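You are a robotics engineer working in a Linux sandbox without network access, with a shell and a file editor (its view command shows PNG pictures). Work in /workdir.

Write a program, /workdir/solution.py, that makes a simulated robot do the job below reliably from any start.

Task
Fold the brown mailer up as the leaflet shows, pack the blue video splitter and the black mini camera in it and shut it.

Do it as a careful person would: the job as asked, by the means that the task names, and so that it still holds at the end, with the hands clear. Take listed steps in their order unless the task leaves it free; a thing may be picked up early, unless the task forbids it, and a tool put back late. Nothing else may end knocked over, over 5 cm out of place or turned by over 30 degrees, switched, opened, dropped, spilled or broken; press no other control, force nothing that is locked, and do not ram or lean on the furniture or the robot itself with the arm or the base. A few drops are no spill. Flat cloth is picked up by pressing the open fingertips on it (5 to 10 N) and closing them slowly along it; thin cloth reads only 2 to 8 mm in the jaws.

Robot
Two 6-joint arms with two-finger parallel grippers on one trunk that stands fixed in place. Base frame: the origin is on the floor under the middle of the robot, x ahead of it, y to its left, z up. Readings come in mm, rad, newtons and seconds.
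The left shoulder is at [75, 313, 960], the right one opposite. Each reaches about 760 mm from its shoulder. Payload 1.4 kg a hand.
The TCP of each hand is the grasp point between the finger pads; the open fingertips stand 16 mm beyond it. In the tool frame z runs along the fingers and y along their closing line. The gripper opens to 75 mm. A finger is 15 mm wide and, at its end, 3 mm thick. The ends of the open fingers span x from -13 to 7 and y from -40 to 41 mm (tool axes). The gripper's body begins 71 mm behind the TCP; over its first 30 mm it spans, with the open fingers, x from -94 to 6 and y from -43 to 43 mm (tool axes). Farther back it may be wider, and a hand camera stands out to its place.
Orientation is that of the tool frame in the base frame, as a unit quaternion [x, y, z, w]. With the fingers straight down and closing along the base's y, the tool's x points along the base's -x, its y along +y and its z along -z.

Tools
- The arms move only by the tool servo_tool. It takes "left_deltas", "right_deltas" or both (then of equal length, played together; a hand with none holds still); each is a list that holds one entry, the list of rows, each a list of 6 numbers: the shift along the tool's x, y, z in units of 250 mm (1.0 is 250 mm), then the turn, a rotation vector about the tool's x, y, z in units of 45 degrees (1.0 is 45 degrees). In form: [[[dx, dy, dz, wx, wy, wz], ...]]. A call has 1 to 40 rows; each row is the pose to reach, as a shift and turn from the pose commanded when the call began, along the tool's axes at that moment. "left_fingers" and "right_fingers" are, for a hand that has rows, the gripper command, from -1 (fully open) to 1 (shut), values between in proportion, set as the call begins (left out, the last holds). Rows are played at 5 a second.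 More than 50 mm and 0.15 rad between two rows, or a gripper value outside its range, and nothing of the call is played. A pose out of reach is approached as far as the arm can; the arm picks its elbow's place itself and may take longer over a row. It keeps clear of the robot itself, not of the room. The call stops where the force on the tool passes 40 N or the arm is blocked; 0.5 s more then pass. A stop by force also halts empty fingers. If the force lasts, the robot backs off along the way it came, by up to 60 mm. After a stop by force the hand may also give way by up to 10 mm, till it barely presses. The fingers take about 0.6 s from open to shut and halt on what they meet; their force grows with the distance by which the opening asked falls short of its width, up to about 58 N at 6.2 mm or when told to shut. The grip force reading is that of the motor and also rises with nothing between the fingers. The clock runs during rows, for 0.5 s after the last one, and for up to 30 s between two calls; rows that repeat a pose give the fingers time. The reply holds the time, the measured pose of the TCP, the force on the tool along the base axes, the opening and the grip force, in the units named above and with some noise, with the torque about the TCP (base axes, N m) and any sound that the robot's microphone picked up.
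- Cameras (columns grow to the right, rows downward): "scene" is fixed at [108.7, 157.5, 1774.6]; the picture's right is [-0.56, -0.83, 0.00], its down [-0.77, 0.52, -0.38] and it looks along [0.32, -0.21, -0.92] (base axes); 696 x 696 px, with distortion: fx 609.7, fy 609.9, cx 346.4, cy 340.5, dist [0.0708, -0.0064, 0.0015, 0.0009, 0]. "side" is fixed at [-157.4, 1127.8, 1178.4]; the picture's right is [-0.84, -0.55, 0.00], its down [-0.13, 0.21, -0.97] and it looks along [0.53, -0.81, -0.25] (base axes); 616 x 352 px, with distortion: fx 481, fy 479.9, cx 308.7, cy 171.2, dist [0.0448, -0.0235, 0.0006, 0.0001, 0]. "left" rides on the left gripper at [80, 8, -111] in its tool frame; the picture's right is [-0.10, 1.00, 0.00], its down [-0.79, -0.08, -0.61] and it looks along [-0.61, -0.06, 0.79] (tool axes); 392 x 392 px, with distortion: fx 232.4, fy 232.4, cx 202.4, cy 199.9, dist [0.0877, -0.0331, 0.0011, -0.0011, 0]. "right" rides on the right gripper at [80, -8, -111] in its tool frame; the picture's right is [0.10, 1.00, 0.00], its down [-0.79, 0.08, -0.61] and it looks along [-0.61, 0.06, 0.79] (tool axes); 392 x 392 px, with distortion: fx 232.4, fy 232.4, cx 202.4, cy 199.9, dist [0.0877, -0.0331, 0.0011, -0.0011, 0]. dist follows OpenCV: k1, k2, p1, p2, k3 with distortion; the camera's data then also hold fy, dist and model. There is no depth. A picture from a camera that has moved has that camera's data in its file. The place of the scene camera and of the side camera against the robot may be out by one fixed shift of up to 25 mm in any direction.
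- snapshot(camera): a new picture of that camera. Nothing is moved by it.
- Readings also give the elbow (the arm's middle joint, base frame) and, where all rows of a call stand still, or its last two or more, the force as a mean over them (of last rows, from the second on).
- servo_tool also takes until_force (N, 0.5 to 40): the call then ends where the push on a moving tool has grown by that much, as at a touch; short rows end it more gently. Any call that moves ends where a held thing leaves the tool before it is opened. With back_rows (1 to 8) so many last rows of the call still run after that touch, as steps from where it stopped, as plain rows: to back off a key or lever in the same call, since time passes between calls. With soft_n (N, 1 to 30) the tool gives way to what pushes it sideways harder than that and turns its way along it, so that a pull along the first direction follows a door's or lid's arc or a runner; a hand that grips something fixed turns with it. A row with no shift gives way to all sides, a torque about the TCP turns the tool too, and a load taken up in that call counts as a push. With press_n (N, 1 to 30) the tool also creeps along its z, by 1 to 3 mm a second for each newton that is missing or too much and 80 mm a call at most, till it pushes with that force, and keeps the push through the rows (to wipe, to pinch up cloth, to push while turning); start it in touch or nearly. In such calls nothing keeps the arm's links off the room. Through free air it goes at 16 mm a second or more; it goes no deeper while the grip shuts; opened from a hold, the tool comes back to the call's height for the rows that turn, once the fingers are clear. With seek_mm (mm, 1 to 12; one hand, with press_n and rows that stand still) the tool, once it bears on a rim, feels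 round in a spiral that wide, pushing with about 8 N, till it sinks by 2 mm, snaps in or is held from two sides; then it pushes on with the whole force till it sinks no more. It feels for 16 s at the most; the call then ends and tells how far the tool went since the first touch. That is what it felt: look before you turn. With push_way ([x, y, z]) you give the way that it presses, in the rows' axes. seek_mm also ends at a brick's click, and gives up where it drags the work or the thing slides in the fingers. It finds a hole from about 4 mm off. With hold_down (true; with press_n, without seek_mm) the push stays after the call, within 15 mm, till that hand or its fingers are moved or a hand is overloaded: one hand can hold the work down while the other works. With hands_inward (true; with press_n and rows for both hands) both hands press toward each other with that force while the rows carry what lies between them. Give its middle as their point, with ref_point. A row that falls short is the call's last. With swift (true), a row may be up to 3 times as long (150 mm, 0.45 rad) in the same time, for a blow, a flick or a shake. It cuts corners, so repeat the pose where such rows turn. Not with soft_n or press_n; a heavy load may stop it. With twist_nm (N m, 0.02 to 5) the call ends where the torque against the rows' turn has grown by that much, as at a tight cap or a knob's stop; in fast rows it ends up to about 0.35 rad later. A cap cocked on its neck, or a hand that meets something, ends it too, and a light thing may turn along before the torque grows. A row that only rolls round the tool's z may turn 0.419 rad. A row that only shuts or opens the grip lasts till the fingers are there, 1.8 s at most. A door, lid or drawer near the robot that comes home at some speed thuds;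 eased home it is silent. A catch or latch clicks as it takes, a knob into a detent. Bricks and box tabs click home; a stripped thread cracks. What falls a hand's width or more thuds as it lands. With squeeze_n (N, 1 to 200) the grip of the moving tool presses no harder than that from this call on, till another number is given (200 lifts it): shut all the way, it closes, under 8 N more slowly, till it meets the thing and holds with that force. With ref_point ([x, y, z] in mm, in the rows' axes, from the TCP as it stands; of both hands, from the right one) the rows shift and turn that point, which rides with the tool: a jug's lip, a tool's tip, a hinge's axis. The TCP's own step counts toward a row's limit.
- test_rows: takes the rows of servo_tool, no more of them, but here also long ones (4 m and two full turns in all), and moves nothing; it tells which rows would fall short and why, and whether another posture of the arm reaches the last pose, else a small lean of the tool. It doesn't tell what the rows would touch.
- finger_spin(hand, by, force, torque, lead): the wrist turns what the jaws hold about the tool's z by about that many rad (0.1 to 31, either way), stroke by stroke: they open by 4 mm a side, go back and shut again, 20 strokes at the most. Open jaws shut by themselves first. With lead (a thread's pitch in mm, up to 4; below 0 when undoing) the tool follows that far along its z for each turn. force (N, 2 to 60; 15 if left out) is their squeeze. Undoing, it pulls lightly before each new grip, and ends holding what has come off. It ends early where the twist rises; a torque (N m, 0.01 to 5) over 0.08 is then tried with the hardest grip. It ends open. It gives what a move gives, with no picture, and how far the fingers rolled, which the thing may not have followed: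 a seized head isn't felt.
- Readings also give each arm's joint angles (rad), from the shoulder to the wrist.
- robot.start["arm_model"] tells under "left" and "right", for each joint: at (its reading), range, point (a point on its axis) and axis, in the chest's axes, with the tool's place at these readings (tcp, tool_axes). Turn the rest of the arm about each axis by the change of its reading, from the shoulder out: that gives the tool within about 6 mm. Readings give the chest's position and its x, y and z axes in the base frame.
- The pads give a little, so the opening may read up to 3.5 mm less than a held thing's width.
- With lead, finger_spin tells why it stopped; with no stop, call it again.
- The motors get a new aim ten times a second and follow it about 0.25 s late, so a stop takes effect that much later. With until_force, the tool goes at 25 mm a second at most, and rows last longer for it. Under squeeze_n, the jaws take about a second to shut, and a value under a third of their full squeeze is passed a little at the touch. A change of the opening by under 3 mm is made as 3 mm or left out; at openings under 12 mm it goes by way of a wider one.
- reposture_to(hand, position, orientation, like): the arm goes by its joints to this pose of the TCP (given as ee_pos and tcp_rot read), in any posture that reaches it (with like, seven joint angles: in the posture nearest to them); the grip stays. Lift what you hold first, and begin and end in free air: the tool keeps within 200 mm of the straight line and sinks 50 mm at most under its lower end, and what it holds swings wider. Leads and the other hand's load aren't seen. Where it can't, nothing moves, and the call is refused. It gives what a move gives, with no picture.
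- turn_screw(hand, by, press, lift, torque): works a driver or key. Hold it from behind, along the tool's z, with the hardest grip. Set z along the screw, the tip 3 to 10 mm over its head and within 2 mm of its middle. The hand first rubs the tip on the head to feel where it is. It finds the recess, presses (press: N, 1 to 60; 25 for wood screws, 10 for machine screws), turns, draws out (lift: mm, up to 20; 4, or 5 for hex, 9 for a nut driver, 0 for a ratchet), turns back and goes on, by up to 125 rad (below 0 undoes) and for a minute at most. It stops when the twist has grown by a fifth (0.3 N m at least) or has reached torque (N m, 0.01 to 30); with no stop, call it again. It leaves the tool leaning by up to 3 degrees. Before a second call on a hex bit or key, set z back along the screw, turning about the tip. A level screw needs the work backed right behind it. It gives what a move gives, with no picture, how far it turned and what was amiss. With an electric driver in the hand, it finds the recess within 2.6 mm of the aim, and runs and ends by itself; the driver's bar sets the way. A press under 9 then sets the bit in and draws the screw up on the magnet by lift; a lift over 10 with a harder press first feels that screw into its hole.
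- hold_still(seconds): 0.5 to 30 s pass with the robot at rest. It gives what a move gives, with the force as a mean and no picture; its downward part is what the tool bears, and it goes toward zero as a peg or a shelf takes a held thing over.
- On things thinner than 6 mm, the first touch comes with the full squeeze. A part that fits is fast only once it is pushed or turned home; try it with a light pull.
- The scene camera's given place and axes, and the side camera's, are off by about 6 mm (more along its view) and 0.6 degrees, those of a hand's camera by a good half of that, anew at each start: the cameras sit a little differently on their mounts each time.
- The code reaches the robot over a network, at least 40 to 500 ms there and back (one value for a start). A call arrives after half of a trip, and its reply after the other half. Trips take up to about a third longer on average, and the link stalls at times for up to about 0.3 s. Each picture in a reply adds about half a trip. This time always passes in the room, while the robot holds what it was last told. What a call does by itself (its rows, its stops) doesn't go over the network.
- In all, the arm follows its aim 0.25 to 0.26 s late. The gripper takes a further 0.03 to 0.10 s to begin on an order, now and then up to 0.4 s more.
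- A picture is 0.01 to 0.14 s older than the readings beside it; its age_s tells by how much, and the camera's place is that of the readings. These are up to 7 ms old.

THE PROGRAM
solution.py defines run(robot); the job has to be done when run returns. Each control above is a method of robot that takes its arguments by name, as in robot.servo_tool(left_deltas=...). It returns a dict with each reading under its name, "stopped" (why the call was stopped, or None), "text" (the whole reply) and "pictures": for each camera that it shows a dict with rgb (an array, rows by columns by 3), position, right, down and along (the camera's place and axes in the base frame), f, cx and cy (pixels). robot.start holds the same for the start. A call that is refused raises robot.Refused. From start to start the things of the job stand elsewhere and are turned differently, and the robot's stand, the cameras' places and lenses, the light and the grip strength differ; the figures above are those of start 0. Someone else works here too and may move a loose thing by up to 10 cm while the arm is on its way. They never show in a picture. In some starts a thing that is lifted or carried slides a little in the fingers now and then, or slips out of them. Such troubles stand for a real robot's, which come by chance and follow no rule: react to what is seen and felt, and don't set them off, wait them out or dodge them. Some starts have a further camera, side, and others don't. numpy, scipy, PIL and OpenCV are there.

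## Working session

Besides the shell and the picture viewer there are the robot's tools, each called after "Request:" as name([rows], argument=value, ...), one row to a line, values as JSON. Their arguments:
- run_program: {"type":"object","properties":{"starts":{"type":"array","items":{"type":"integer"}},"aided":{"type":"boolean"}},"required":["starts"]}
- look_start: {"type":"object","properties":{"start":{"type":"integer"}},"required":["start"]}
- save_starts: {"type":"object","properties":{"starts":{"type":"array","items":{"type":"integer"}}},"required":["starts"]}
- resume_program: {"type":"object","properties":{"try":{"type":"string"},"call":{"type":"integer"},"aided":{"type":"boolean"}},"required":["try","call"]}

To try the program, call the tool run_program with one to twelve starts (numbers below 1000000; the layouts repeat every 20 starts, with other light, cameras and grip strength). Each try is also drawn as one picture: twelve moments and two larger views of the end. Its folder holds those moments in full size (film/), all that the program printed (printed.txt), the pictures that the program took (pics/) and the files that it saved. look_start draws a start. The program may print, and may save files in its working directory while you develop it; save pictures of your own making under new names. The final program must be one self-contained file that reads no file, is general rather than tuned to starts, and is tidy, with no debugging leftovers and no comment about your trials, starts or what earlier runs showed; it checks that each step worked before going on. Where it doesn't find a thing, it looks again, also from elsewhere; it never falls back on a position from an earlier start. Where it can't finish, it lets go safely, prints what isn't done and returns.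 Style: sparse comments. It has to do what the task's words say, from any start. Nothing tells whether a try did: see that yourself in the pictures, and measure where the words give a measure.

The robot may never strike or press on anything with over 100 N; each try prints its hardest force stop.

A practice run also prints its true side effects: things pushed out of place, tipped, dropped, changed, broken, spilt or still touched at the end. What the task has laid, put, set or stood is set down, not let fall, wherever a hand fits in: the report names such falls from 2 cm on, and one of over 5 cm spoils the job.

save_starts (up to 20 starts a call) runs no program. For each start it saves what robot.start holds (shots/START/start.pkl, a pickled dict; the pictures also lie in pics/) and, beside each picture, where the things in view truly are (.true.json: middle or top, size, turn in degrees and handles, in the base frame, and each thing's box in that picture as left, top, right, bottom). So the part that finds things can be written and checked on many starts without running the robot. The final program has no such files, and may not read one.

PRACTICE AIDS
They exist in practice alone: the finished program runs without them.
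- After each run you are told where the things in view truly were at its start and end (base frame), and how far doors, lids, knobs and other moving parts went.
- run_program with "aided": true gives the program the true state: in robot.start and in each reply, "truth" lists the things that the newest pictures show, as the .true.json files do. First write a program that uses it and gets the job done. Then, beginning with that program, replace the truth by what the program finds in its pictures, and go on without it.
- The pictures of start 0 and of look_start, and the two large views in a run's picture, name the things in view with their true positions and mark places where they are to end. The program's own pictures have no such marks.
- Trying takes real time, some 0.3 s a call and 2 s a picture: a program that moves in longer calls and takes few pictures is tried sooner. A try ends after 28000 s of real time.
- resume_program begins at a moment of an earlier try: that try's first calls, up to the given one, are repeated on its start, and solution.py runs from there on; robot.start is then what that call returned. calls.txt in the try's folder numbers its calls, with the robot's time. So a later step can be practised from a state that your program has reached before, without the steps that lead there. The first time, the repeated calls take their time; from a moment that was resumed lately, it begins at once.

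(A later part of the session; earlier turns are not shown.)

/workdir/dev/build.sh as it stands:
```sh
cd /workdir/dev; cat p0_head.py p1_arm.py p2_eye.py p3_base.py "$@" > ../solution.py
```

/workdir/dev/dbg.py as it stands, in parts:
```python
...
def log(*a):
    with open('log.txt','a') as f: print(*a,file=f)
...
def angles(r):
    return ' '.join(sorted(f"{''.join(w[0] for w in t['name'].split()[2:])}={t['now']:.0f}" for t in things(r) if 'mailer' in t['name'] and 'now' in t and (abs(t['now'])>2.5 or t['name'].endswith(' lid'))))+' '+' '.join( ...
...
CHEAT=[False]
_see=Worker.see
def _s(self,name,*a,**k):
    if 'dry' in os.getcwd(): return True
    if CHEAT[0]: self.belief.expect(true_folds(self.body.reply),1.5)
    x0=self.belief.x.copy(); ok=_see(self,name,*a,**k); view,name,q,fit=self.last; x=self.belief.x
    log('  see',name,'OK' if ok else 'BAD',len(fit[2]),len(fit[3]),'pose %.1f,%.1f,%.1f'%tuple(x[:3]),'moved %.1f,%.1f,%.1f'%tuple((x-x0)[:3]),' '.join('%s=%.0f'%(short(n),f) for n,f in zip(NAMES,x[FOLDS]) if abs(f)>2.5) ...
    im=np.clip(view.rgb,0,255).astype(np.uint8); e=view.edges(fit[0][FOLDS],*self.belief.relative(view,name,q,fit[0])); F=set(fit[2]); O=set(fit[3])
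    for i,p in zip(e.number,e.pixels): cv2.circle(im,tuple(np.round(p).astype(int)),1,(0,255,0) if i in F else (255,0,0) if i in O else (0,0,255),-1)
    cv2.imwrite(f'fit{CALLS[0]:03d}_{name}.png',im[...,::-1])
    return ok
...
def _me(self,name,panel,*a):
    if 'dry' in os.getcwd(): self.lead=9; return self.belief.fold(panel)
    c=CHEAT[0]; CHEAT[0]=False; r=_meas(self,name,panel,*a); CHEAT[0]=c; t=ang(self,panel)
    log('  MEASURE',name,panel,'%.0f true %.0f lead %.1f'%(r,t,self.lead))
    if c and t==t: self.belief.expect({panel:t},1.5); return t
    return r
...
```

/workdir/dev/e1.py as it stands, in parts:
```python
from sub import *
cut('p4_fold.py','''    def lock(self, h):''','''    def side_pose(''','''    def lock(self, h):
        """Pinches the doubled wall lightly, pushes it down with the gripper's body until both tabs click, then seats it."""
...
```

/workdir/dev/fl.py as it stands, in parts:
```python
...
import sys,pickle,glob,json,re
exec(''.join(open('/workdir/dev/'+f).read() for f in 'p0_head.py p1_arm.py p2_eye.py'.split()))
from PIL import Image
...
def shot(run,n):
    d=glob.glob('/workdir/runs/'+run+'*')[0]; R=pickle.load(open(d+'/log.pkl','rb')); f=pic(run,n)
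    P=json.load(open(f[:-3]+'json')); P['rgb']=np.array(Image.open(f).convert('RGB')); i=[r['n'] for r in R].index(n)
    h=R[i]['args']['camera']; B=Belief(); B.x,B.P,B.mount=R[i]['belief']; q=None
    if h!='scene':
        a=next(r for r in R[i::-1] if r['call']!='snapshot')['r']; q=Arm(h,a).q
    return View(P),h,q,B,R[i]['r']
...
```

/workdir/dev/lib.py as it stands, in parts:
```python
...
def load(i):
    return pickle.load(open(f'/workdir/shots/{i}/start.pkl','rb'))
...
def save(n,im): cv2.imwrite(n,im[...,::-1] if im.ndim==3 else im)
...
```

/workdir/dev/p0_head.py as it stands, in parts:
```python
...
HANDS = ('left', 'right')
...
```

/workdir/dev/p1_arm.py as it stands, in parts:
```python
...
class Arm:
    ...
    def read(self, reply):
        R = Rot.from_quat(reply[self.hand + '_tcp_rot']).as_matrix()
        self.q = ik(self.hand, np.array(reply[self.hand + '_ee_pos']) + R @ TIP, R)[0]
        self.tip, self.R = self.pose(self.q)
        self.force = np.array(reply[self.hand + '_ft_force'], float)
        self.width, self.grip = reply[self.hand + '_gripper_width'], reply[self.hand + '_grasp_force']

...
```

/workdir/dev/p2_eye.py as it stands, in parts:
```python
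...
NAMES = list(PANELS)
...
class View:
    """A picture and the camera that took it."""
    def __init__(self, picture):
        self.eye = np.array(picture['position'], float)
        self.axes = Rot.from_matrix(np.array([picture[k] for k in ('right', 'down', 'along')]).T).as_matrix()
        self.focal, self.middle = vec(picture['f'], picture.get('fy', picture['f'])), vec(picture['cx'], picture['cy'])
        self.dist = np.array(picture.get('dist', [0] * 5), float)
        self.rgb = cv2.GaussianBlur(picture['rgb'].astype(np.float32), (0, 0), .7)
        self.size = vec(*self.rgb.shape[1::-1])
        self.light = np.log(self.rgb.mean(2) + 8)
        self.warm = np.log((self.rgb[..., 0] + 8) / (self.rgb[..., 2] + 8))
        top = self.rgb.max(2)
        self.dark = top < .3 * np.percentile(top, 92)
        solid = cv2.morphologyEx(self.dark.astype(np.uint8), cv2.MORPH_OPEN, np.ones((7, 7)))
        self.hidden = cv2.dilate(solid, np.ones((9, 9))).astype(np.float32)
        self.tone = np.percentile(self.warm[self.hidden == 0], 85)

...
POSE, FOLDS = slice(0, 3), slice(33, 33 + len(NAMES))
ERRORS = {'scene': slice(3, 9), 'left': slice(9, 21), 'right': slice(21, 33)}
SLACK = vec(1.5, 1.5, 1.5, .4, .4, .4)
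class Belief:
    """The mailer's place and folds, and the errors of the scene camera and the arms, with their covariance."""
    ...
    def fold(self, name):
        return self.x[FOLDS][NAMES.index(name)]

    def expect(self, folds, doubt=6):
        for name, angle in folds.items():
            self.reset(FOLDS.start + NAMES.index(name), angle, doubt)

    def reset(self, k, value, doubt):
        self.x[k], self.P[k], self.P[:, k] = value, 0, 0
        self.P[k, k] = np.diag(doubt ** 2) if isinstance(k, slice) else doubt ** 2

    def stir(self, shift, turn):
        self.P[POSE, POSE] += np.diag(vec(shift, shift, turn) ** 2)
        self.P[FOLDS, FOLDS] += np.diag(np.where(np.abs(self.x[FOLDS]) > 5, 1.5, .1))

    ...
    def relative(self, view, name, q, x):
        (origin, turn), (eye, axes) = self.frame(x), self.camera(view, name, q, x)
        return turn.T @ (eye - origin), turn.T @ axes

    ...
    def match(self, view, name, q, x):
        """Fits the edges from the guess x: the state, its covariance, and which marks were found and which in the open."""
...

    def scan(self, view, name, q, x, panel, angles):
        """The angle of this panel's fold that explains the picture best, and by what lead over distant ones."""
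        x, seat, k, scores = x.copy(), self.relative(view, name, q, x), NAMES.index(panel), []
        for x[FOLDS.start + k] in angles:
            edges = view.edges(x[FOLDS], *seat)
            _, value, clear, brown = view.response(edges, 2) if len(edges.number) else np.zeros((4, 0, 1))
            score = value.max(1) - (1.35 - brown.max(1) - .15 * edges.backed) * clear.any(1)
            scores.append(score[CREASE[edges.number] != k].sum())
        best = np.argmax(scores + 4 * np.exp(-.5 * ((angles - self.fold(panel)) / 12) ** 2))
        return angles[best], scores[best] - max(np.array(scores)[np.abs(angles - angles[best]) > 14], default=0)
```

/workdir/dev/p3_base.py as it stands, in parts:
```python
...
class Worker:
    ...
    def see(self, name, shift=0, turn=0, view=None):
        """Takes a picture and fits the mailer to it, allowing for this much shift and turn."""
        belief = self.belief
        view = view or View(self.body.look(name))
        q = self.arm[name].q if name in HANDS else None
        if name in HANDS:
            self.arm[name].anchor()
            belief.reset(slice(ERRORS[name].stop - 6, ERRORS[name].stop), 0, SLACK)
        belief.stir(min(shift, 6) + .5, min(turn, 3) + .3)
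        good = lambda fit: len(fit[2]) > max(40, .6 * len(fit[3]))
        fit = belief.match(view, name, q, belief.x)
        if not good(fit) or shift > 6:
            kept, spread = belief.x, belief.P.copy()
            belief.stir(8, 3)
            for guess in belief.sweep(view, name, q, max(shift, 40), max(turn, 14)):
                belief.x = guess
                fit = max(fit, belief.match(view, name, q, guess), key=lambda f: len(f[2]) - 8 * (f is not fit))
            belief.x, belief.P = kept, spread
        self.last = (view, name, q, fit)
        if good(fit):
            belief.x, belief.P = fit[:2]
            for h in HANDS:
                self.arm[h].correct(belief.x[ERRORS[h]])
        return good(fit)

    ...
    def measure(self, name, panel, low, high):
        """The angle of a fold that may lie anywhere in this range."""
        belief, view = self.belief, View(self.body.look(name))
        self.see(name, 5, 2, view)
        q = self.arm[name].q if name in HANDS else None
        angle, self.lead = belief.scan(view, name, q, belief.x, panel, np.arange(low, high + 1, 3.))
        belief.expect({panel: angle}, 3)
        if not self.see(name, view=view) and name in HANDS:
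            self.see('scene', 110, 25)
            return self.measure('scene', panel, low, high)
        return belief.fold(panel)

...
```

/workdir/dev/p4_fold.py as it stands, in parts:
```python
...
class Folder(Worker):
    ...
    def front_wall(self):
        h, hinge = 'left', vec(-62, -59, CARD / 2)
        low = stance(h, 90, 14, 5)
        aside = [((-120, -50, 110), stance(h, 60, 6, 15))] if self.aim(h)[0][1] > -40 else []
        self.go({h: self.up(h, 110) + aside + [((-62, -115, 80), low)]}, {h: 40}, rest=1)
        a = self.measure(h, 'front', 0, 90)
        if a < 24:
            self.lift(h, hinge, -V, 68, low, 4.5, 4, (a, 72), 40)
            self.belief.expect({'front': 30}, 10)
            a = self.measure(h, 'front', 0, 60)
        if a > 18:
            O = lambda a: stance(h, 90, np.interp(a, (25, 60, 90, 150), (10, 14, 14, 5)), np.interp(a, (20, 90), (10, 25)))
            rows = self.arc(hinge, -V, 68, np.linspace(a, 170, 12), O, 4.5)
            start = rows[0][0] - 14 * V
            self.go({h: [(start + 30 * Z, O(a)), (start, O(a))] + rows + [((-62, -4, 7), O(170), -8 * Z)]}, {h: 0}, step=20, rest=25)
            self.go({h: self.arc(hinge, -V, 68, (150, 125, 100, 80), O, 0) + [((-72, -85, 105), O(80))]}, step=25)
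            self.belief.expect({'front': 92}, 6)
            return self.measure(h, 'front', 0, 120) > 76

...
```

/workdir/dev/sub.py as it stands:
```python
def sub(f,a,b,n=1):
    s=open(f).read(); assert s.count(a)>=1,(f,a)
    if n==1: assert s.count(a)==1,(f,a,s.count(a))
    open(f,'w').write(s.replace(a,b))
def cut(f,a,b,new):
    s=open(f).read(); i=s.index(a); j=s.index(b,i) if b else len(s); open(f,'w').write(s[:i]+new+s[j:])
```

View /tmp/a.png

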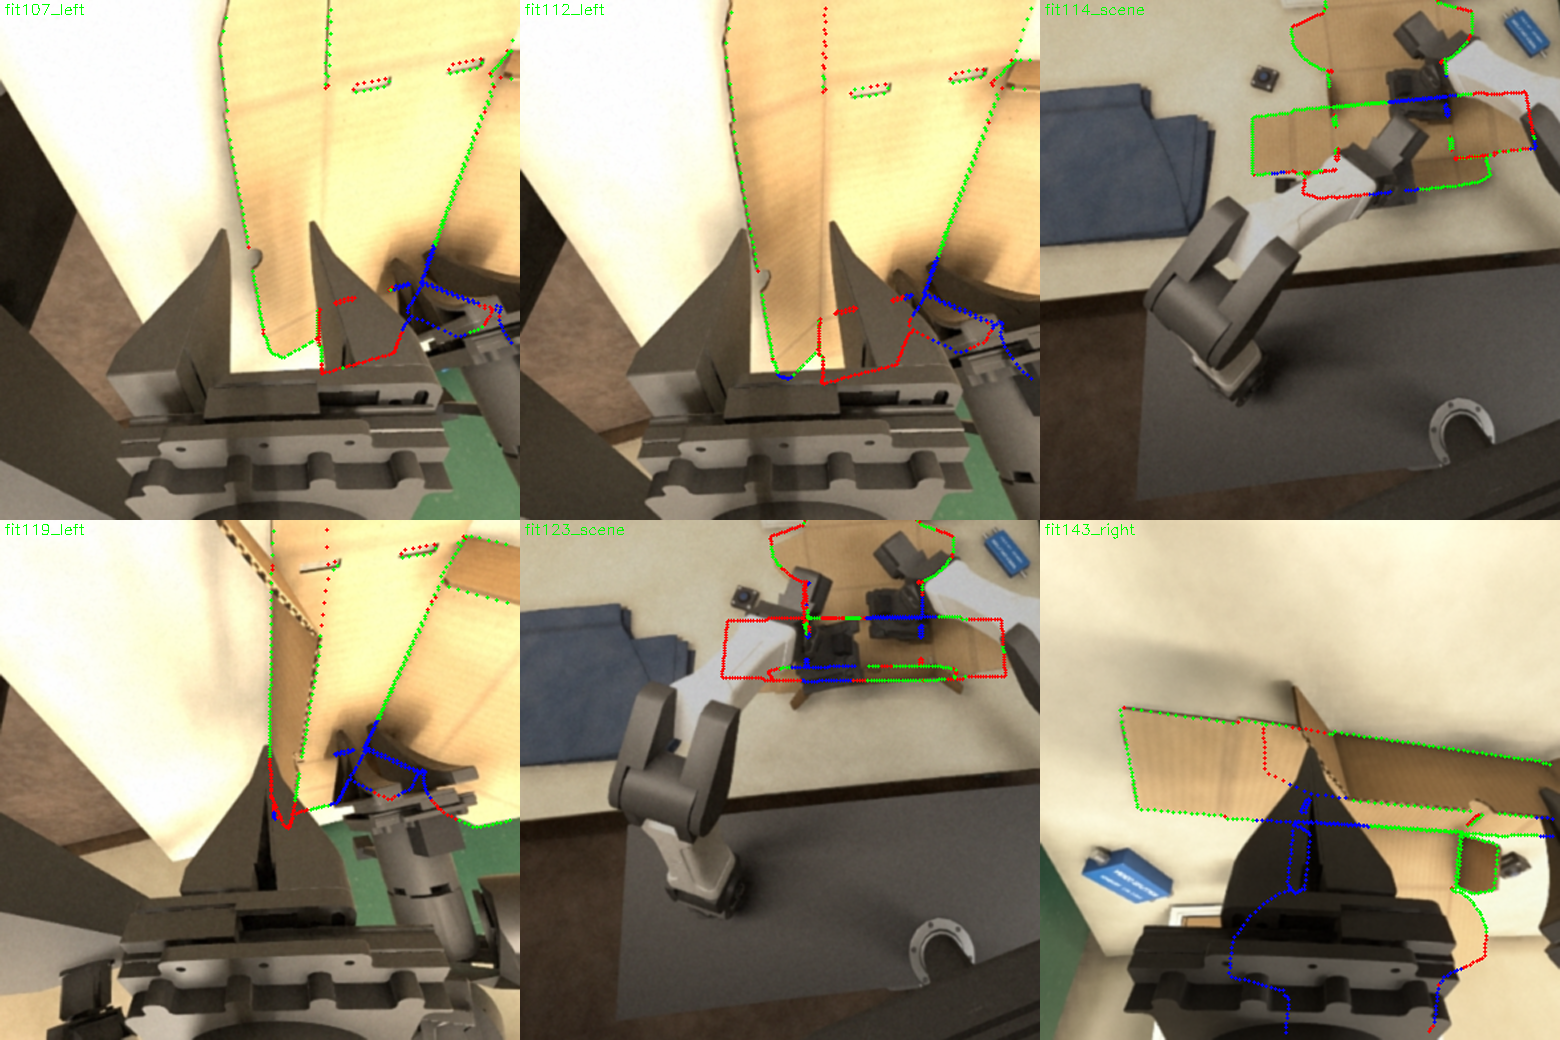

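```bash
cd /workdir/dev; python3 - <<'E'
import glob,re,collections
D=collections.defaultdict(list)
for d in sorted(glob.glob('../runs/049_*')):
    st=''
    for l in open(d+'/log.txt'):
        if l.startswith('=='): st=l.split()[1]
        m=re.match(r'  see (\w+) (OK|BAD) (\d+) (\d+)',l)
        if m: D[st,m[1]].append((int(m[3])/max(int(m[4]),1),d[-3:]))
for k,v in D.items():
    v.sort(); print(k,len(v),' '.join('%.2f(%s)'%x for x in v[:7]))
E
grep -l "lfe=-" ../runs/0[0-3]*/log.txt | head -3
```

```text
('survey', 'scene') 12 0.72(345) 0.75(334) 0.77(342) 0.80(338) 0.81(343) 0.81(339) 0.82(337)
('survey', 'left') 12 0.76(345) 0.82(335) 0.88(344) 0.88(339) 0.91(343) 0.92(334) 0.92(337)
('survey', 'right') 12 0.85(342) 0.88(335) 0.88(346) 0.89(340) 0.91(345) 0.93(334) 0.93(344)
('earR', 'right') 60 0.87(344) 0.87(344) 0.87(344) 0.91(343) 0.92(345) 0.92(343) 0.92(335)
('earL', 'left') 60 0.73(345) 0.74(345) 0.74(345) 0.86(344) 0.87(345) 0.87(345) 0.87(334)
('square', 'left') 36 0.62(345) 0.64(345) 0.66(345) 0.76(334) 0.81(344) 0.81(334) 0.84(334)
('square', 'right') 24 0.87(344) 0.87(335) 0.89(338) 0.89(345) 0.90(346) 0.90(337) 0.92(342)
('front', 'left') 72 0.54(345) 0.55(345) 0.62(345) 0.63(345) 0.64(345) 0.64(345) 0.70(342)
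('fears', 'left') 50 0.55(345) 0.59(345) 0.64(345) 0.71(345) 0.71(345) 0.74(344) 0.77(343)
('fears', 'right') 48 0.81(335) 0.83(335) 0.84(346) 0.84(340) 0.84(334) 0.84(341) 0.85(338)
('hold', 'left') 12 0.68(345) 0.82(344) 0.84(335) 0.85(334) 0.86(342) 0.86(346) 0.87(338)
('hold', 'right') 12 0.80(342) 0.82(334) 0.83(339) 0.85(344) 0.87(346) 0.88(335) 0.90(340)
('hold', 'scene') 24 0.75(345) 0.75(345) 0.76(339) 0.76(339) 0.78(344) 0.78(344) 0.79(346)
('sides', 'left') 48 0.89(335) 0.89(335) 0.89(343) 0.90(343) 0.90(345) 0.90(345) 0.91(345)
('sides', 'right') 48 0.88(342) 0.88(342) 0.89(341) 0.90(338) 0.90(344) 0.90(335) 0.90(335)
('splitter', 'right') 12 0.67(339) 0.73(344) 0.73(343) 0.73(342) 0.74(340) 0.74(345) 0.78(346)
('camera', 'left') 12 0.71(345) 0.85(346) 0.92(334) 0.92(340) 0.92(339) 0.92(337) 0.93(338)
('wings', 'left') 36 0.83(346) 0.85(335) 0.86(335) 0.88(335) 0.90(342) 0.90(346) 0.91(338)
('wings', 'right') 36 0.87(341) 0.90(344) 0.90(341) 0.90(345) 0.90(334) 0.91(334) 0.91(335)
('flap', 'right') 12 0.65(335) 0.66(342) 0.71(337) 0.71(346) 0.71(338) 0.74(334) 0.74(339)
('flap', 'left') 24 0.85(335) 0.86(335) 0.90(346) 0.90(346) 0.93(338) 0.93(338) 0.96(343)
('tuckw', 'left') 25 0.77(345) 0.81(340) 0.81(344) 0.82(338) 0.83(335) 0.85(339) 0.86(343)
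('tuckw', 'right') 25 0.81(340) 0.83(340) 0.85(341) 0.85(335) 0.85(340) 0.85(338) 0.86(344)
('tuckw', 'scene') 13 0.55(340) 0.69(340) 0.86(338) 0.87(344) 0.90(341) 0.91(346) 0.91(335)
('shut', 'right') 22 0.72(338) 0.75(341) 0.75(343) 0.78(339) 0.79(346) 0.79(345) 0.79(337)
('shut', 'left') 11 0.75(344) 0.88(337) 0.89(338) 0.90(345) 0.90(342) 0.93(343) 0.93(339)
('shut', 'scene') 22 0.96(346) 0.96(346) 0.97(345) 0.97(344) 0.97(337) 0.97(339) 0.97(334)
('front', 'scene') 3 0.61(345) 0.62(345) 0.62(345)
('fears', 'scene') 2 0.38(345) 0.44(345)
../runs/016_start13/log.txt
../runs/030_start131/log.txt
../runs/030_start156/log.txt
```

```bash
cd /workdir/dev; cat > ex.py <<'E'
from fl import *
import os
rows=[]
for d in sorted(glob.glob('../runs/04[1-9]_*'))+sorted(glob.glob('../shots/*')):
    for h in HANDS:
        F=[f for f in sorted(glob.glob(d+f'/pics/*_{h}.png')) if '/000_' not in f or 'shots' in d]
        if not F: continue
        o=[]
        for f in F[:: max(len(F)//6,1)]:
            P=json.load(open(f[:-3]+'json')); P['rgb']=np.array(Image.open(f).convert('RGB')); v=View(P)
            top=v.rgb.max(2); z=(slice(300,345),slice(120,280))
            o.append((np.percentile(top,92),(top>250).mean()*100,*np.percentile(top[z],(20,50,80)),100*np.median(v.warm[z]),100*v.tone))
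        rows.append((d[-12:],h[0],np.median(o,0),np.max(o,0)))
for r in sorted(rows,key=lambda r:-r[2][3]/r[2][0])[:14]+sorted(rows,key=lambda r:-r[2][3]/r[2][0])[-5:]: print(*r)
print(len(rows))
E
python3 ex.py
```

```text
../shots/15 r [254.  13.  55. 100. 137.  13.  25.] [254.  13.  55. 100. 137.  13.  25.]
049_start345 l [255.  43.  60.  86. 120.  29.  60.] [255.  61.  68. 101. 149.  35.  66.]
../shots/19 r [230.   3.  35.  77.  91.  20.  45.] [230.   3.  35.  77.  91.  20.  45.]
../shots/10 r [214.   1.  35.  67.  80.  10.  34.] [214.   1.  35.  67.  80.  10.  34.]
../shots/16 r [207.   1.  26.  61.  69.   5.  32.] [207.   1.  26.  61.  69.   5.  32.]
../shots/0 r [205.   0.  28.  60.  77.  18.  42.] [205.   0.  28.  60.  77.  18.  42.]
../shots/5 r [250.   8.  35.  72.  99.  13.  37.] [250.   8.  35.  72.  99.  13.  37.]
../shots/3 r [222.   1.  30.  62.  85.  11.  37.] [222.   1.  30.  62.  85.  11.  37.]
../shots/7 r [193.   0.  29.  52.  66.  16.  38.] [193.   0.  29.  52.  66.  16.  38.]
../shots/18 r [223.   0.  26.  58.  72.  18.  42.] [223.   0.  26.  58.  72.  18.  42.]
../shots/11 r [207.   0.  31.  54.  81.  16.  54.] [207.   0.  31.  54.  81.  16.  54.]
../shots/10 l [255.  33.  33.  64. 100.  21.  22.] [255.  33.  33.  64. 100.  21.  22.]
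044_start319 l [248.   5.  42.  62.  89.  31.  62.] [255.  33.  58.  71. 101.  36.  67.]
../shots/1 r [234.   4.  26.  59.  63.   6.  31.] [234.   4.  26.  59.  63.   6.  31.]
../shots/16 l [254.  10.  20.  30.  97.  18.  17.] [254.  10.  20.  30.  97.  18.  17.]
../shots/0 l [206.   0.  17.  23.  58.  30.  48.] [206.   0.  17.  23.  58.  30.  48.]
../shots/14 r [205.   0.  15.  22. 113.  16.  42.] [205.   0.  15.  22. 113.  16.  42.]
../shots/14 l [210.   0.  13.  20.  66.  25.  25.] [210.   0.  13.  20.  66.  25.  25.]
../shots/4 l [168.   0.   8.  16.  34.  25.  44.] [168.   0.   8.  16.  34.  25.  44.]
122
```

```bash
cd /workdir/dev; cat > hm.py <<'E'
from fl import *
def newmask(v):
    top=v.rgb.max(2); bright=np.percentile(top,92)
    grey=(top<(.38+.4*np.mean(top>250))*bright)&(v.warm<v.tone-.17)
    solid=cv2.morphologyEx((v.dark|grey).astype(np.uint8),cv2.MORPH_OPEN,np.ones((7,7)))
    return cv2.dilate(solid,np.ones((9,9))).astype(np.float32)
if __name__=='__main__':
  ims=[]
  for run,n in (('049_start345',112),('049_start345',119),('049_start345',122),('049_start345',272),('049_start335',None),('049_start339','s')):
    if not isinstance(n,int):
        L=open('../runs/'+run+'/log.txt').read(); k=int(re.search(r'== %s call (\d+)'%('flap' if n is None else 'splitter'),L)[1])
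        n=min(int(re.search(r'fit(\d+)',f)[1]) for f in glob.glob('../runs/'+run+'/fit*_right.png') if int(re.search(r'fit(\d+)',f)[1])>k)
    v,h,q,B,r=shot(run,n); m=newmask(v); im=np.clip(v.rgb,0,255).astype(np.uint8)
    im[(m>0)&(v.hidden==0),0]=255; im[v.hidden>0,2]=200; ims.append(im)
  Image.fromarray(np.vstack([np.hstack(ims[:3]),np.hstack(ims[3:])])).save('/tmp/a.png')
E
python3 hm.py
```

```text
(no output)
```

View /tmp/a.png

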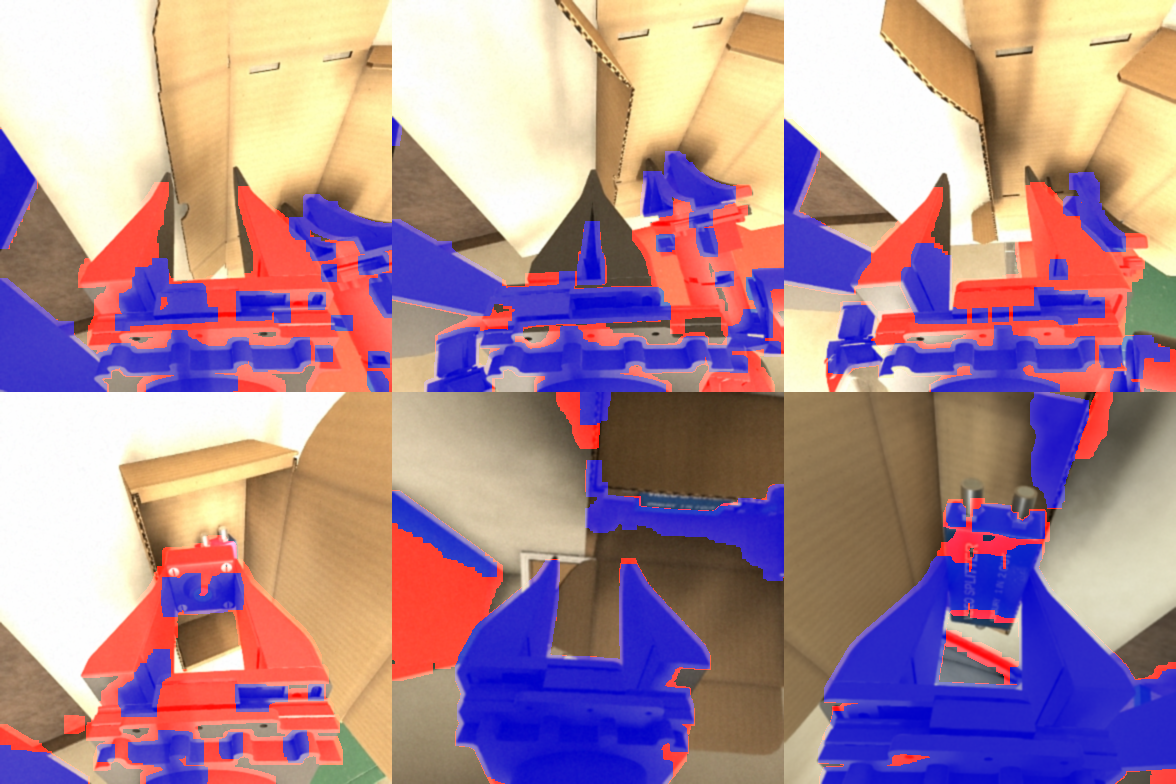

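```bash
cd /workdir/dev; cat p5_pack.py p0_head.py
```

```text
# ---------------------------------------------------------------- packing

Thing = namedtuple('Thing', 'name hand size berth pitch spots')
SPLITTER = Thing('the video splitter', 'right', (83, 44, 20), 26, 35, ((228, 170), (245, 180), (260, 195), (250, 220)))
CAMERA = Thing('the mini camera', 'left', (40, 40, 16), -61, 20, ((-222, 125), (-228, 150), (-245, 130), (-245, 175)))
CUBE = np.array(np.meshgrid(*[(-.5, .5)] * 3)).reshape(3, -1).T


def blobs(view, seeds):
    """Each seed grown to where its colour is halfway to that of its surroundings: hull, colour, and its contrast."""
    square = lambda n: np.ones((n, n), np.uint8)
    seeds = cv2.morphologyEx(cv2.morphologyEx(seeds.astype(np.uint8), cv2.MORPH_CLOSE, square(3)), cv2.MORPH_OPEN, square(3))
    count, label, stats, _ = cv2.connectedComponentsWithStats(seeds)
    for k in range(1, count):
        if 60 < stats[k, 4] < 20000:
            seed = (label == k).astype(np.uint8)
            near = cv2.dilate(seed, square(9))
            colour, around = np.median(view.rgb[seed > 0], 0), np.median(view.rgb[cv2.dilate(near, square(7)) > near], 0)
            share = (view.rgb - around) @ (colour - around) / (np.sum((colour - around) ** 2) + 1)
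            shadow = view.warm > np.log((np.r_[colour[0], around[0]] + 8) / (np.r_[colour[2], around[2]] + 8)).max() + .12
            grown = cv2.morphologyEx(((share > .5) & ~shadow).astype(np.uint8) * near, cv2.MORPH_OPEN, square(3)) | seed
            contour = max(cv2.findContours(grown, cv2.RETR_EXTERNAL, cv2.CHAIN_APPROX_NONE)[0], key=cv2.contourArea)
            hull = cv2.convexHull(contour).astype(np.float32)
            if cv2.contourArea(contour) > .6 * cv2.contourArea(hull):
                yield hull + .6 * np.sign(hull - hull.mean(0)), colour, around.mean() / (colour.mean() + 1)


def find(view, eye, axes, thing, floor):
    """Fit, place and turn of each blob that could be the thing."""
    size, z = np.array(thing.size), floor + thing.size[2] / 2
    top = view.rgb.max(2)
    if thing is SPLITTER:
        seeds = [view.warm < level for level in (-.55, -.3, -.05)]
    else:
        seeds = [(top < level * np.percentile(top, 85)) & (view.warm < .5) for level in (.25, .29, .34, .4, .48, .56)]
    outline = lambda x: cv2.convexHull(view.project(CUBE * size @ rz(x[2]).T + (x[0], x[1], z), eye, axes).astype(np.float32))
    for hull, colour, contrast in (blob for seed in seeds for blob in blobs(view, seed)):
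        area, moments = cv2.contourArea(hull), cv2.moments(hull)
        x, y, _ = view.ground(vec(moments['m10'], moments['m01']) / moments['m00'], z, eye, axes)
        if not (265 < x < 780 and abs(y) < 520 and .45 < area / cv2.contourArea(outline((x, y, 0))) < 1.7):
            continue
        blue = colour[2] > 1.3 * colour[0] + 4
        if blue != (thing is SPLITTER) or not blue and contrast < 1.6:
            continue

        def misfit(pose):
            shape = outline(pose)
            both = min(cv2.intersectConvexConvex(shape, hull)[0], area, cv2.contourArea(shape))
            return 1 - both / (area + cv2.contourArea(shape) - both)
        guess = min((vec(x, y, a) for a in range(0, 180, 10)), key=misfit)
        fit = minimize(misfit, guess, method='Nelder-Mead',
                       options={'initial_simplex': guess + np.eye(4, 3) * 4, 'xatol': .2, 'fatol': .002})
        yield 1 - fit.fun, fit.x


def grasp(azimuth, pitch=0, roll=0):
    """Hand orientation with its camera toward this azimuth, leaning that way by pitch and sideways by roll."""
    return rz(azimuth + 180) @ rx(roll) @ ry(-pitch) @ DOWN


HAND = vec((7, 40, -25, 3), (7, -40, -25, 3), (-42, 44, -45, 3), (-42, -44, -45, 3), (0, 44, -95, 8), (0, -44, -95, 8),
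           (-88, 44, -95, 8), (-88, -44, -95, 8), (50, 0, -135, 12), (97, 0, -135, 22))
OPEN_BOX = vec(((-110, -61, 0), (110, 61, 72)), ((-158, 52, 70), (158, 68, 185)), ((-95, 52, 185), (95, 68, 247)))


def distance(points, boxes):
    return np.linalg.norm(np.maximum(0, np.maximum(boxes[:, :1] - points, points - boxes[:, 1:])), axis=2).min(0)


class Packer(Folder):
    folded = False

    def room(self, h, tip, R):
        """Least distance of the arm from the furniture and the mailer, or its shortfall in reach, in mm."""
        q, margin = ik(h, tip, R)
        (_, _, elbow, knuckle, wrist, _), axes = fk(h, q)[2:]
        points = np.r_[tip + HAND[:, :3] @ R.T, [wrist, wrist + 62 * SIGN[h] * axes[4]], np.linspace(knuckle, elbow, 6)]
        solid = vec(((-300, -900, 0), (163, 900, 855)), ((325, -2000, 0), (900, self.edge - 12, 962)), ((0, -900, 0), (900, 900, 725)))
        gap = distance(points, solid)
        if self.folded:
            gap = np.minimum(gap, distance(self.local(points), OPEN_BOX))
        q = q - self.arm[h].offset
        joints = min(200 * np.r_[q - LOW, HIGH - q].min() - 10, 100 * (q[2] - .55) + 200 * min(margin, 0))
        return min((gap - np.r_[HAND[:, 3], 35, 38, [42] * 6]).min(), joints)

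    def route(self, h, tip, R, jaws=None):
        """Takes a hand to this pose, straight or by way of a point beside the mailer."""
        self.unpark(h)
        start, s = self.arm[h].aim[:2], SIDE[h]

        def least(way):
            return min(self.room(h, *between(a, b, k)) for a, b in zip([start] + way, way) for k in np.linspace(.08, 1, 12))
        ways = [[(tip, R)]] + [[self.world((u * s, v, z), stance(h, yaw, 10))[:2], (tip, R)]
                               for z in (125, 270) for u, v in ((235, -10), (245, 60), (200, -30)) for yaw in (40, 0, 80)]
        enough = min(self.room(h, tip, R) - 3, 12)
        way = next((way for way in ways if least(way) > enough), None) or max(ways, key=least)
        self.body.move({h: [(*pose, NONE) for pose in way]}, None if jaws is None else {h: jaws}, rest=1)
        self.arm[h].anchor()

    def park(self, *hands):
        for h in hands:
            if not self.parked(h):
                if self.aim(h)[0][2] < 95:
                    self.go({h: [(self.aim(h)[0] - 45 * self.aim(h)[1][:, 2] + 20 * Z, self.aim(h)[1])]})
                self.route(h, READY[h], DOWN, 75)
                self.body.move({h: [(PARK[h], DOWN, NONE)]}, rest=1)

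    def spot(self, name, thing, boxed=False):
        """Where a new picture shows the thing, on the table or in the mailer; None if it does not."""
        view = View(self.body.look(name))
        q = self.arm[name].q if name in HANDS else None
        found = find(view, *self.belief.camera(view, name, q, self.belief.x), thing, TABLE + CARD * boxed)
        inside = lambda place: (np.abs(self.local(vec(*place[:2], TABLE))[:2]) < (95, 55)).all()
        found = [(fit, place) for fit, place in found if (fit > .6 and inside(place) if boxed else fit > .78) and place[1] > self.edge - 15]
        return max(found, key=lambda f: f[0])[1] if found else None

    def locate(self, thing):
        h = thing.hand
        self.park(*HANDS)
        place = self.spot('scene', thing)
        for u, v, z, front in ((220, 60, 270, 20), (215, -50, 220, 5), (230, -130, 200, 0), (120, -60, 270, 10)):
            if place is None:
                self.route(h, *self.world((u * SIDE[h], v, z), stance(h, 0, front))[:2], 75)
                place = self.spot(h, thing)
        if place is None:
            raise Failed('find ' + thing.name)
        return place

    def grip_pose(self, place, R, jaws):
        z = 1.5 + jaws / 2 * abs(R[2, 1]) + 7 * abs(R[2, 0])
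        return vec(place[0], place[1], TABLE + z) + (7 * R[:, 2] + 3 * R[:, 0]) * (1, 1, 0)

    def choose_grip(self, thing, place, least=5):
        """The squarest, most upright grasp that has room: its cost, azimuth, pitch, roll and jaw width."""
        h, best = thing.hand, (np.inf,)
        for skew, pitch, roll in product((0, 14, -14, 28, -28), range(least, 46, 5), (0, 6, -6, 12, -12)):
            cost, jaws = pitch + 2.5 * abs(roll) + 1.5 * abs(skew), 64 if roll and abs(skew) < 20 else 75
            if cost < best[0] and (thing is SPLITTER or not roll):
                for azimuth in place[2] + skew + np.arange(0, 360, 180 if thing is SPLITTER else 90):
                    R = grasp(azimuth, pitch, roll)
                    room = min(self.room(h, self.grip_pose(place, R, jaws) - back * R[:, 2], R) for back in (0, 65))
                    best = min(best, (cost + 4 * max(16 - room, 0) + 10 * max(8 - room, 0), azimuth, pitch, roll, jaws))
        return best

    def drag(self, thing, place, haven):
        """Draws a thing that no grasp has room for toward a better place, with the fingertips on its top."""
        h, top = thing.hand, vec(place[0], place[1], TABLE + thing.size[2] + 2)
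        far = np.linalg.norm((haven - top)[:2])
        way = (haven - top) * (1, 1, 0) / (far + .1)
        end = top + way * min(far, 100)
        room = lambda R: min(16, *(self.room(h, p, R) for p in (top + 45 * Z, top, end)))
        R = max((grasp(azimuth, pitch) for pitch in range(10, 46, 5) for azimuth in range(0, 360, 20)), key=room)
        if room(R) < -5:
            raise Failed('reach ' + thing.name)
        self.route(h, top + 45 * Z, R, 0)
        self.body.move({h: [(top + 8 * Z, R, NONE, 15), (top, R, -3 * Z, 4), (end, R, way - 3 * Z, 8)]}, rest=1)
        self.body.move({h: [(end + 4 * Z, R, NONE), (end + 45 * Z, R, NONE, 15)]})

    def pick(self, thing, place, haven, least=5):
        """Takes the thing from the table, and notes where it sits in the hand."""
        h, period = thing.hand, 180 if thing is SPLITTER else 90
        for _ in range(4):
            cost, azimuth, pitch, roll, jaws = self.choose_grip(thing, place, least)
            if cost > 90:
                return self.drag(thing, place, haven)
            R = grasp(azimuth, pitch, roll)
            self.route(h, self.grip_pose(place, R, jaws) - 65 * R[:, 2], R, jaws)
            seen = self.spot(h, thing)
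            if seen is None:
                return False
            turn, place, off = (seen[2] - place[2] + period / 2) % period - period / 2, seen, np.linalg.norm((seen - place)[:2])
            R = grasp(azimuth + turn, pitch, roll)
            tip = self.grip_pose(place, R, jaws)
            if off < 25 and abs(turn) < 12 and self.room(h, tip, R) > 0:
                break
        else:
            return False
        self.body.move({h: [(tip - 35 * R[:, 2], R, NONE, 15), (tip - 6 * R[:, 2], R, NONE, 10), (tip, R, -Z, 4)]}, rest=2)
        self.body.move({h: [(self.grip_pose(place, R, thing.size[1]), R, -Z)]}, {h: 0}, rest=3)
        self.pitch, self.held = pitch, self.arm[h].R.T @ (vec(place[0], place[1], TABLE) - self.arm[h].tip) * (1, 0, 1)
        gripped = self.holds(h) and abs(self.arm[h].width - thing.size[1]) < 7
        if not gripped:
            self.go({}, {h: 75}, rest=2)
        self.body.move({h: [(tip + 8 * Z - 12 * R[:, 2], R, NONE, 10), (tip - 65 * R[:, 2], R, NONE)]}, step=25)
        return self.holds(h)

    def put(self, h, foot, O, clear):
        """Sets the held thing down with its foot at this place of the mailer's frame; False if it was lost on the way."""
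        tip = foot - O @ self.held + 22 * abs(O[2, 1]) * Z
        above = lambda z: (tip + z * (Z - 1.3 * abs(O[2, 1]) * V), O)
        self.route(h, *self.world(*above(clear))[:2])
        if self.holds(h) and foot[2]:
            self.check(h)
            self.go({h: [above(clear - 8)]})
        if self.holds(h):
            self.go({h: [above(16), (*above(2), NONE, 6), (tip, O, -3 * Z)]}, step=16, rest=2)
        placed = self.holds(h)
        if placed:
            self.go({h: [above(3)]}, {h: self.arm[h].width + 11}, rest=3)
        self.go({h: [(*above(max(30, self.aim(h)[0][2] - tip[2])), NONE, 12), above(clear + 11)]}, step=25, rest=1)
        return placed

    def set_aside(self, h, spot, turn):
        turn = self.belief.frame()[1].T @ rz(turn)
        return self.put(h, self.local(vec(*spot[:2], TABLE)), turn @ stance(h, 25) @ ry(-self.pitch), 45)

    def clear_way(self, thing):
        """Moves a thing to where the blank neither sweeps over it nor, once folded, hides it."""
        h, goal, long = thing.hand, self.station(), thing is SPLITTER
        low = np.abs(PLACE[:, 1]) < 128
        swept = np.concatenate([PLACE[low | (k == 0), :2] @ rz(a)[:2, :2].T + (x, y)
                                for k, (x, y, a) in enumerate(np.linspace(self.belief.x[POSE], goal + (10, 0, 0), 6))])
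        free = lambda p: min(np.linalg.norm(swept - (p + rz(p[2]) @ (d * long, 0, 0))[:2], axis=1).min() for d in (-36, 0, 36))
        spots = [vec(goal[0] + v, goal[1] - u, 25 * SIDE[h]) for u, v in thing.spots]
        spot = next((p for p in spots if free(p) > 48), max(spots, key=free))
        if not self.holds(h):
            place = self.locate(thing)
            if free(spot) < 32 or free(place) > min(36, free(spot) - 10) and (long or np.linalg.norm((place - spot)[:2]) < 70):
                return True
            _, _, pitch, roll, _ = self.choose_grip(thing, spot)
            if not self.pick(thing, place, spot, min(pitch + abs(roll), 40)):
                return False
        self.set_aside(h, spot, goal[2])
        return False

    def pack(self, thing):
        h = thing.hand
        if not self.holds(h):
            self.park(*HANDS)
            if self.spot('scene', thing, True) is not None:
                return True
            if not self.pick(thing, self.locate(thing), self.world((225 * SIDE[h], 130, 0), DOWN)[0]):
                return False
        if self.pitch > thing.pitch:
            self.set_aside(h, self.world((215 * SIDE[h], 0, 0), DOWN)[0], self.belief.x[2])
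            return False
        self.put(h, vec(thing.berth, 18, CARD), rx(22) @ stance(h, 90, 0, self.pitch), 104)
        done = self.spot(h, thing, True) is not None
        self.park(h)
        return done
import re
from collections import namedtuple
from contextlib import suppress
from itertools import product

import cv2
import numpy as np
from scipy.optimize import least_squares, minimize
from scipy.spatial.transform import Rotation as Rot

HANDS = ('left', 'right')
SIGN = {'left': 1, 'right': -1}
DOWN = np.diag([-1., 1, -1])
TIP = np.array([0., 0, 16])
TABLE = 740.


class Failed(Exception):
    """The job cannot be finished."""


class Upset(Exception):
    """A step has to begin anew."""


def vec(*a):
    return np.array(a, float)


def ex(w):
    return Rot.from_rotvec(w).as_matrix()


def rv(R):
    return Rot.from_matrix(R).as_rotvec()


def rx(a):
    c, s = np.cos(np.radians(a)), np.sin(np.radians(a))
    return np.array([[1, 0, 0], [0, c, -s], [0, s, c]])


def ry(a):
    c, s = np.cos(np.radians(a)), np.sin(np.radians(a))
    return np.array([[c, 0, s], [0, 1, 0], [-s, 0, c]])


def rz(a):
    c, s = np.cos(np.radians(a)), np.sin(np.radians(a))
    return np.array([[c, -s, 0], [s, c, 0], [0, 0, 1]])
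```

```bash
cd /workdir/dev; grep -n "\.dark" p*.py | grep -v p3_; python3 - <<'E'
from sub import *
sub('p2_eye.py','''        self.dark = top < .3 * np.percentile(top, 92)
        solid = cv2.morphologyEx(self.dark.astype(np.uint8), cv2.MORPH_OPEN, np.ones((7, 7)))
''','''        dark = top < (.3 + .3 * np.mean(top > 250)) * np.percentile(top, 92)
        solid = cv2.morphologyEx(dark.astype(np.uint8), cv2.MORPH_OPEN, np.ones((7, 7)))
''')
sub('p4_fold.py',"self.belief.expect({'front': 92}, 6)","self.belief.expect({'front': 92, 'left front ear': -42, 'right front ear': -42}, 6)")
E
cat > hm.py <<'E'
from fl import *
def oldmask(v):
    top=v.rgb.max(2); solid=cv2.morphologyEx((top<.3*np.percentile(top,92)).astype(np.uint8),cv2.MORPH_OPEN,np.ones((7,7)))
    v.hidden=cv2.dilate(solid,np.ones((9,9))).astype(np.float32); v.tone=np.percentile(v.warm[v.hidden==0],85)
for run in ('049_start345','044_start319'):
  for f in sorted(glob.glob('../runs/'+run+'/fit*_left.png')):
    n=int(re.search(r'fit(\d+)',f)[1]); o=[]
    for old in (1,0):
        v,h,q,B,r=shot(run,n)
        if old: oldmask(v)
        T={t['name'][13:]:t['now'] for t in (r['truth']['things'] if isinstance(r['truth'],dict) else r['truth']) if 'now' in t}
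        if not old: B.expect({k:T[k] for k in ('left front ear','right front ear') if T.get(k,0)<-20})
        B.reset(slice(ERRORS[h].stop-6,ERRORS[h].stop),0,SLACK); B.stir(3.5,1.3); x,_,fo,s=B.match(v,h,q,B.x); e=B.relative(v,h,q,x)[0]
        o.append('%d/%d %.2f eye %.1f,%.1f,%.1f'%(len(fo),len(s),len(fo)/len(s),*e))
    print(run[-3:],n,'sat %.2f'%np.mean(v.rgb.max(2)>250),' -> '.join(o))
E
python3 hm.py
```

```text
p2_eye.py:89:        self.dark = top < .3 * np.percentile(top, 92)
p2_eye.py:90:        solid = cv2.morphologyEx(self.dark.astype(np.uint8), cv2.MORPH_OPEN, np.ones((7, 7)))
345 7 sat 0.60 270/356 0.76 eye -95.6,-64.3,275.9 -> 261/316 0.83 eye -95.6,-64.4,275.9
345 56 sat 0.62 132/181 0.73 eye -191.0,-3.0,130.8 -> 121/131 0.92 eye -191.1,-2.9,130.8
345 63 sat 0.61 156/212 0.74 eye -183.7,-7.8,177.3 -> 142/169 0.84 eye -183.9,-7.9,177.4
345 67 sat 0.54 166/191 0.87 eye -169.9,-8.4,200.5 -> 140/144 0.97 eye -169.9,-8.5,200.7
345 70 sat 0.56 127/198 0.64 eye -113.3,13.4,198.7 -> 109/139 0.78 eye -113.3,13.5,198.8
345 104 sat 0.54 157/239 0.66 eye -111.4,-42.2,260.7 -> 150/194 0.77 eye -111.3,-42.2,260.8
345 107 sat 0.43 175/285 0.61 eye -159.3,-140.6,199.0 -> 151/191 0.79 eye -159.2,-140.7,198.9
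345 112 sat 0.43 161/296 0.54 eye -154.7,-125.7,191.7 -> 150/204 0.74 eye -154.6,-126.1,191.9
345 119 sat 0.39 173/272 0.64 eye -198.7,-112.5,190.9 -> 173/193 0.90 eye -198.4,-112.9,190.9
345 122 sat 0.36 148/268 0.55 eye -198.4,-46.3,162.7 -> 187/244 0.77 eye -199.5,-46.8,163.1
345 129 sat 0.37 123/213 0.58 eye -201.0,-47.9,165.9 -> 164/231 0.71 eye -201.2,-47.0,165.1
345 136 sat 0.32 145/225 0.64 eye -199.3,-48.0,163.9 -> 196/241 0.81 eye -200.6,-47.8,164.1
345 159 sat 0.57 317/363 0.87 eye -185.0,-195.9,191.5 -> 308/325 0.95 eye -184.9,-196.2,191.3
345 163 sat 0.53 364/514 0.71 eye -173.8,-120.1,221.2 -> 325/434 0.75 eye -173.7,-120.1,221.0
345 166 sat 0.56 111/163 0.68 eye -111.1,-24.2,212.0 -> 109/147 0.74 eye -111.0,-24.2,212.0
345 191 sat 0.44 289/320 0.90 eye -250.0,-117.5,211.9 -> 281/297 0.95 eye -250.0,-117.5,211.9
345 196 sat 0.36 408/445 0.92 eye -194.3,-112.0,251.8 -> 356/383 0.93 eye -194.6,-111.9,251.8
345 272 sat 0.33 266/374 0.71 eye -158.8,-67.4,224.7 -> 235/311 0.76 eye -158.9,-67.3,224.7
345 284 sat 0.33 301/312 0.96 eye -319.1,77.7,223.0 -> 275/289 0.95 eye -319.3,77.9,222.9
345 301 sat 0.32 450/479 0.94 eye -238.1,-113.9,232.6 -> 416/441 0.94 eye -238.2,-114.0,232.6
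345 319 sat 0.37 469/484 0.97 eye -230.4,-90.8,307.5 -> 335/342 0.98 eye -230.8,-90.5,307.6
345 322 sat 0.38 470/481 0.98 eye -230.0,-89.6,308.0 -> 337/345 0.98 eye -230.5,-89.3,307.9
345 338 sat 0.43 337/431 0.78 eye -232.9,-90.2,307.0 -> 270/365 0.74 eye -234.2,-87.3,306.5
345 349 sat 0.29 138/154 0.90 eye -100.8,-16.5,288.3 -> 136/148 0.92 eye -100.7,-16.5,288.3
319 6 sat 0.33 271/318 0.85 eye -81.6,-64.2,276.3 -> 257/279 0.92 eye -81.4,-64.0,276.4
319 46 sat 0.02 127/136 0.93 eye -193.2,-6.3,130.4 -> 123/132 0.93 eye -193.3,-6.3,130.4
319 52 sat 0.32 166/189 0.88 eye -183.3,-7.4,181.5 -> 154/160 0.96 eye -183.3,-7.4,181.6
319 55 sat 0.00 146/151 0.97 eye -172.3,-6.6,198.7 -> 146/151 0.97 eye -172.3,-6.6,198.7
319 57 sat 0.01 145/162 0.90 eye -115.4,2.9,190.6 -> 145/157 0.92 eye -115.4,2.9,190.6
319 88 sat 0.00 177/212 0.83 eye -116.9,-44.5,260.0 -> 177/212 0.83 eye -116.9,-44.5,260.0
319 90 sat 0.00 187/245 0.76 eye -152.1,-138.4,202.0 -> 187/245 0.76 eye -152.1,-138.4,202.0
319 94 sat 0.00 156/222 0.70 eye -152.0,-121.8,192.5 -> 156/222 0.70 eye -152.0,-121.8,192.5
319 98 sat 0.10 163/181 0.90 eye -194.3,-107.3,193.8 -> 180/188 0.96 eye -194.4,-107.2,193.6
319 100 sat 0.00 139/177 0.79 eye -197.3,-44.0,163.1 -> 199/212 0.94 eye -198.7,-42.8,163.9
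319 119 sat 0.00 293/332 0.88 eye -189.9,-197.3,189.4 -> 324/349 0.93 eye -188.3,-198.1,189.8
319 122 sat 0.00 402/442 0.91 eye -175.9,-117.4,219.8 -> 402/442 0.91 eye -175.9,-117.4,219.8
319 124 sat 0.10 126/150 0.84 eye -115.9,-24.4,212.4 -> 126/149 0.85 eye -115.9,-24.4,212.4
319 145 sat 0.13 64/265 0.24 eye -116.5,-141.0,178.8 -> 64/260 0.25 eye -116.5,-141.0,178.8
319 149 sat 0.00 77/119 0.65 eye -112.9,19.4,202.3 -> 77/119 0.65 eye -112.9,19.4,202.3
```

```bash
cd /workdir/dev; python3 - <<'E'
from sub import *
sub('p2_eye.py','(.3 + .3 * np.mean(top > 250))','(.3 + .25 * np.mean(top > 250))')
sub('p3_base.py',"        self.last = (view, name, q, fit)\n","")
sub('p3_base.py',"angle, self.lead = belief.scan(view, name, q, belief.x, panel, np.arange(low, high + 1, 3.))\n        belief.expect({panel: angle}, 3)","belief.expect({panel: belief.scan(view, name, q, panel, np.arange(low, high + 1, 3.))}, 3)")
cut('p2_eye.py',"    def scan(self","        for x[FOLDS.start + k] in angles:",'''    def scan(self, view, name, q, panel, angles):
        """The angle of this panel's fold that explains the picture best."""
        x, seat, k, scores = self.x.copy(), self.relative(view, name, q, self.x), NAMES.index(panel), []
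''')
cut('p2_eye.py',"        best = np.argmax(scores + 4",None,'''        return angles[np.argmax(scores + 4 * np.exp(-.5 * ((angles - self.fold(panel)) / 12) ** 2))]
''')
sub('dbg.py',"x0=self.belief.x.copy(); ok=_see(self,name,*a,**k); view,name,q,fit=self.last; x=self.belief.x",
 "x0=self.belief.x.copy(); FITS.clear(); ok=_see(self,name,*a,**k); x=self.belief.x; view,name,q,fit=next((f for f in FITS if f[3][0] is x and ok),None) or max(FITS,key=lambda f:len(f[3][2]))")
sub('dbg.py',"_see=Worker.see\n","""_see=Worker.see
FITS=[]; _match=Belief.match
def _mt(self,view,name,q,x):
    f=_match(self,view,name,q,x); FITS.append((view,name,q,f)); return f
Belief.match=_mt
""")
sub('dbg.py',"self.lead=9; ","")
sub('dbg.py',"'%.0f true %.0f lead %.1f'%(r,t,self.lead)","'%.0f true %.0f'%(r,t)")
E
cat mk.sh build.sh sm.sh; sh mk.sh; python3 dry.py 0 5 9 2>&1 | tail -12; python3 -m pyflakes ../solution.py 2>/dev/null | head
```

```text
#!/bin/sh
# mk.sh [NNN stage]
cd /workdir/dev; sh build.sh p4_fold.py p5_pack.py p6_lid.py p7_job.py dbg.py m8.py
if [ -n "$1" ]; then sed -i "s/^RESUME=None/RESUME=('$1','$2')/" ../solution.py; grep "^== $2 " ../runs/$1_*/log.txt; fi
cd /workdir/dev; cat p0_head.py p1_arm.py p2_eye.py p3_base.py "$@" > ../solution.py
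#!/bin/sh
# sm.sh run : short summary of each start
for d in /workdir/runs/$1*; do echo "--- $(basename $d)"; grep -E "^==|FAILED|UPSET|AGAIN|MEASURE|TEXT|BAD|SPOT" $d/log.txt | awk '
/^==/{printf "[%s %s] ",$2,$4; next}
/MEASURE/{n=NF; if (($(n-4)-$(n-2))^2>49) printf "M(%s %s %s %s/%s) ",$2,$3,$4,$(n-4),$(n-2); next}
/TEXT/{ if ($0~/limit/) printf "FORCE "; else if ($0~/blocked/) printf "BLOCK "; else if ($0~/left the tool/) printf "left "; else if ($0~/reach/) printf "reach "; else if ($0~/click/) printf "click "; else if ($0~/thud/) printf "THUD "; else printf "text "; next}
/BAD/{printf "BAD(%s) ",$2; next}
/SPOT/{ if ($0~/ None [0t ]/) printf "none(%s) ",$2; next}
{printf "%s ",$1}'; echo; done
   lock:12 left platform 12
   lock:12 left platform 12
   grip the video splitter 594,-208,28 -> 40,194,15,0,75
   grip the mini camera 550,290,155 -> 5,155,5,0,75
The mailer is packed and shut.
start 5 time 551 calls 254
   grip the mini camera 525,207,-25 -> 5,65,5,0,75
   grip the mini camera 437,182,137 -> 5,137,5,0,75
   grip the video splitter 556,-280,-16 -> 5,164,5,0,75
   grip the mini camera 525,207,155 -> 5,155,5,0,75
The mailer is packed and shut.
start 9 time 555 calls 257
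```

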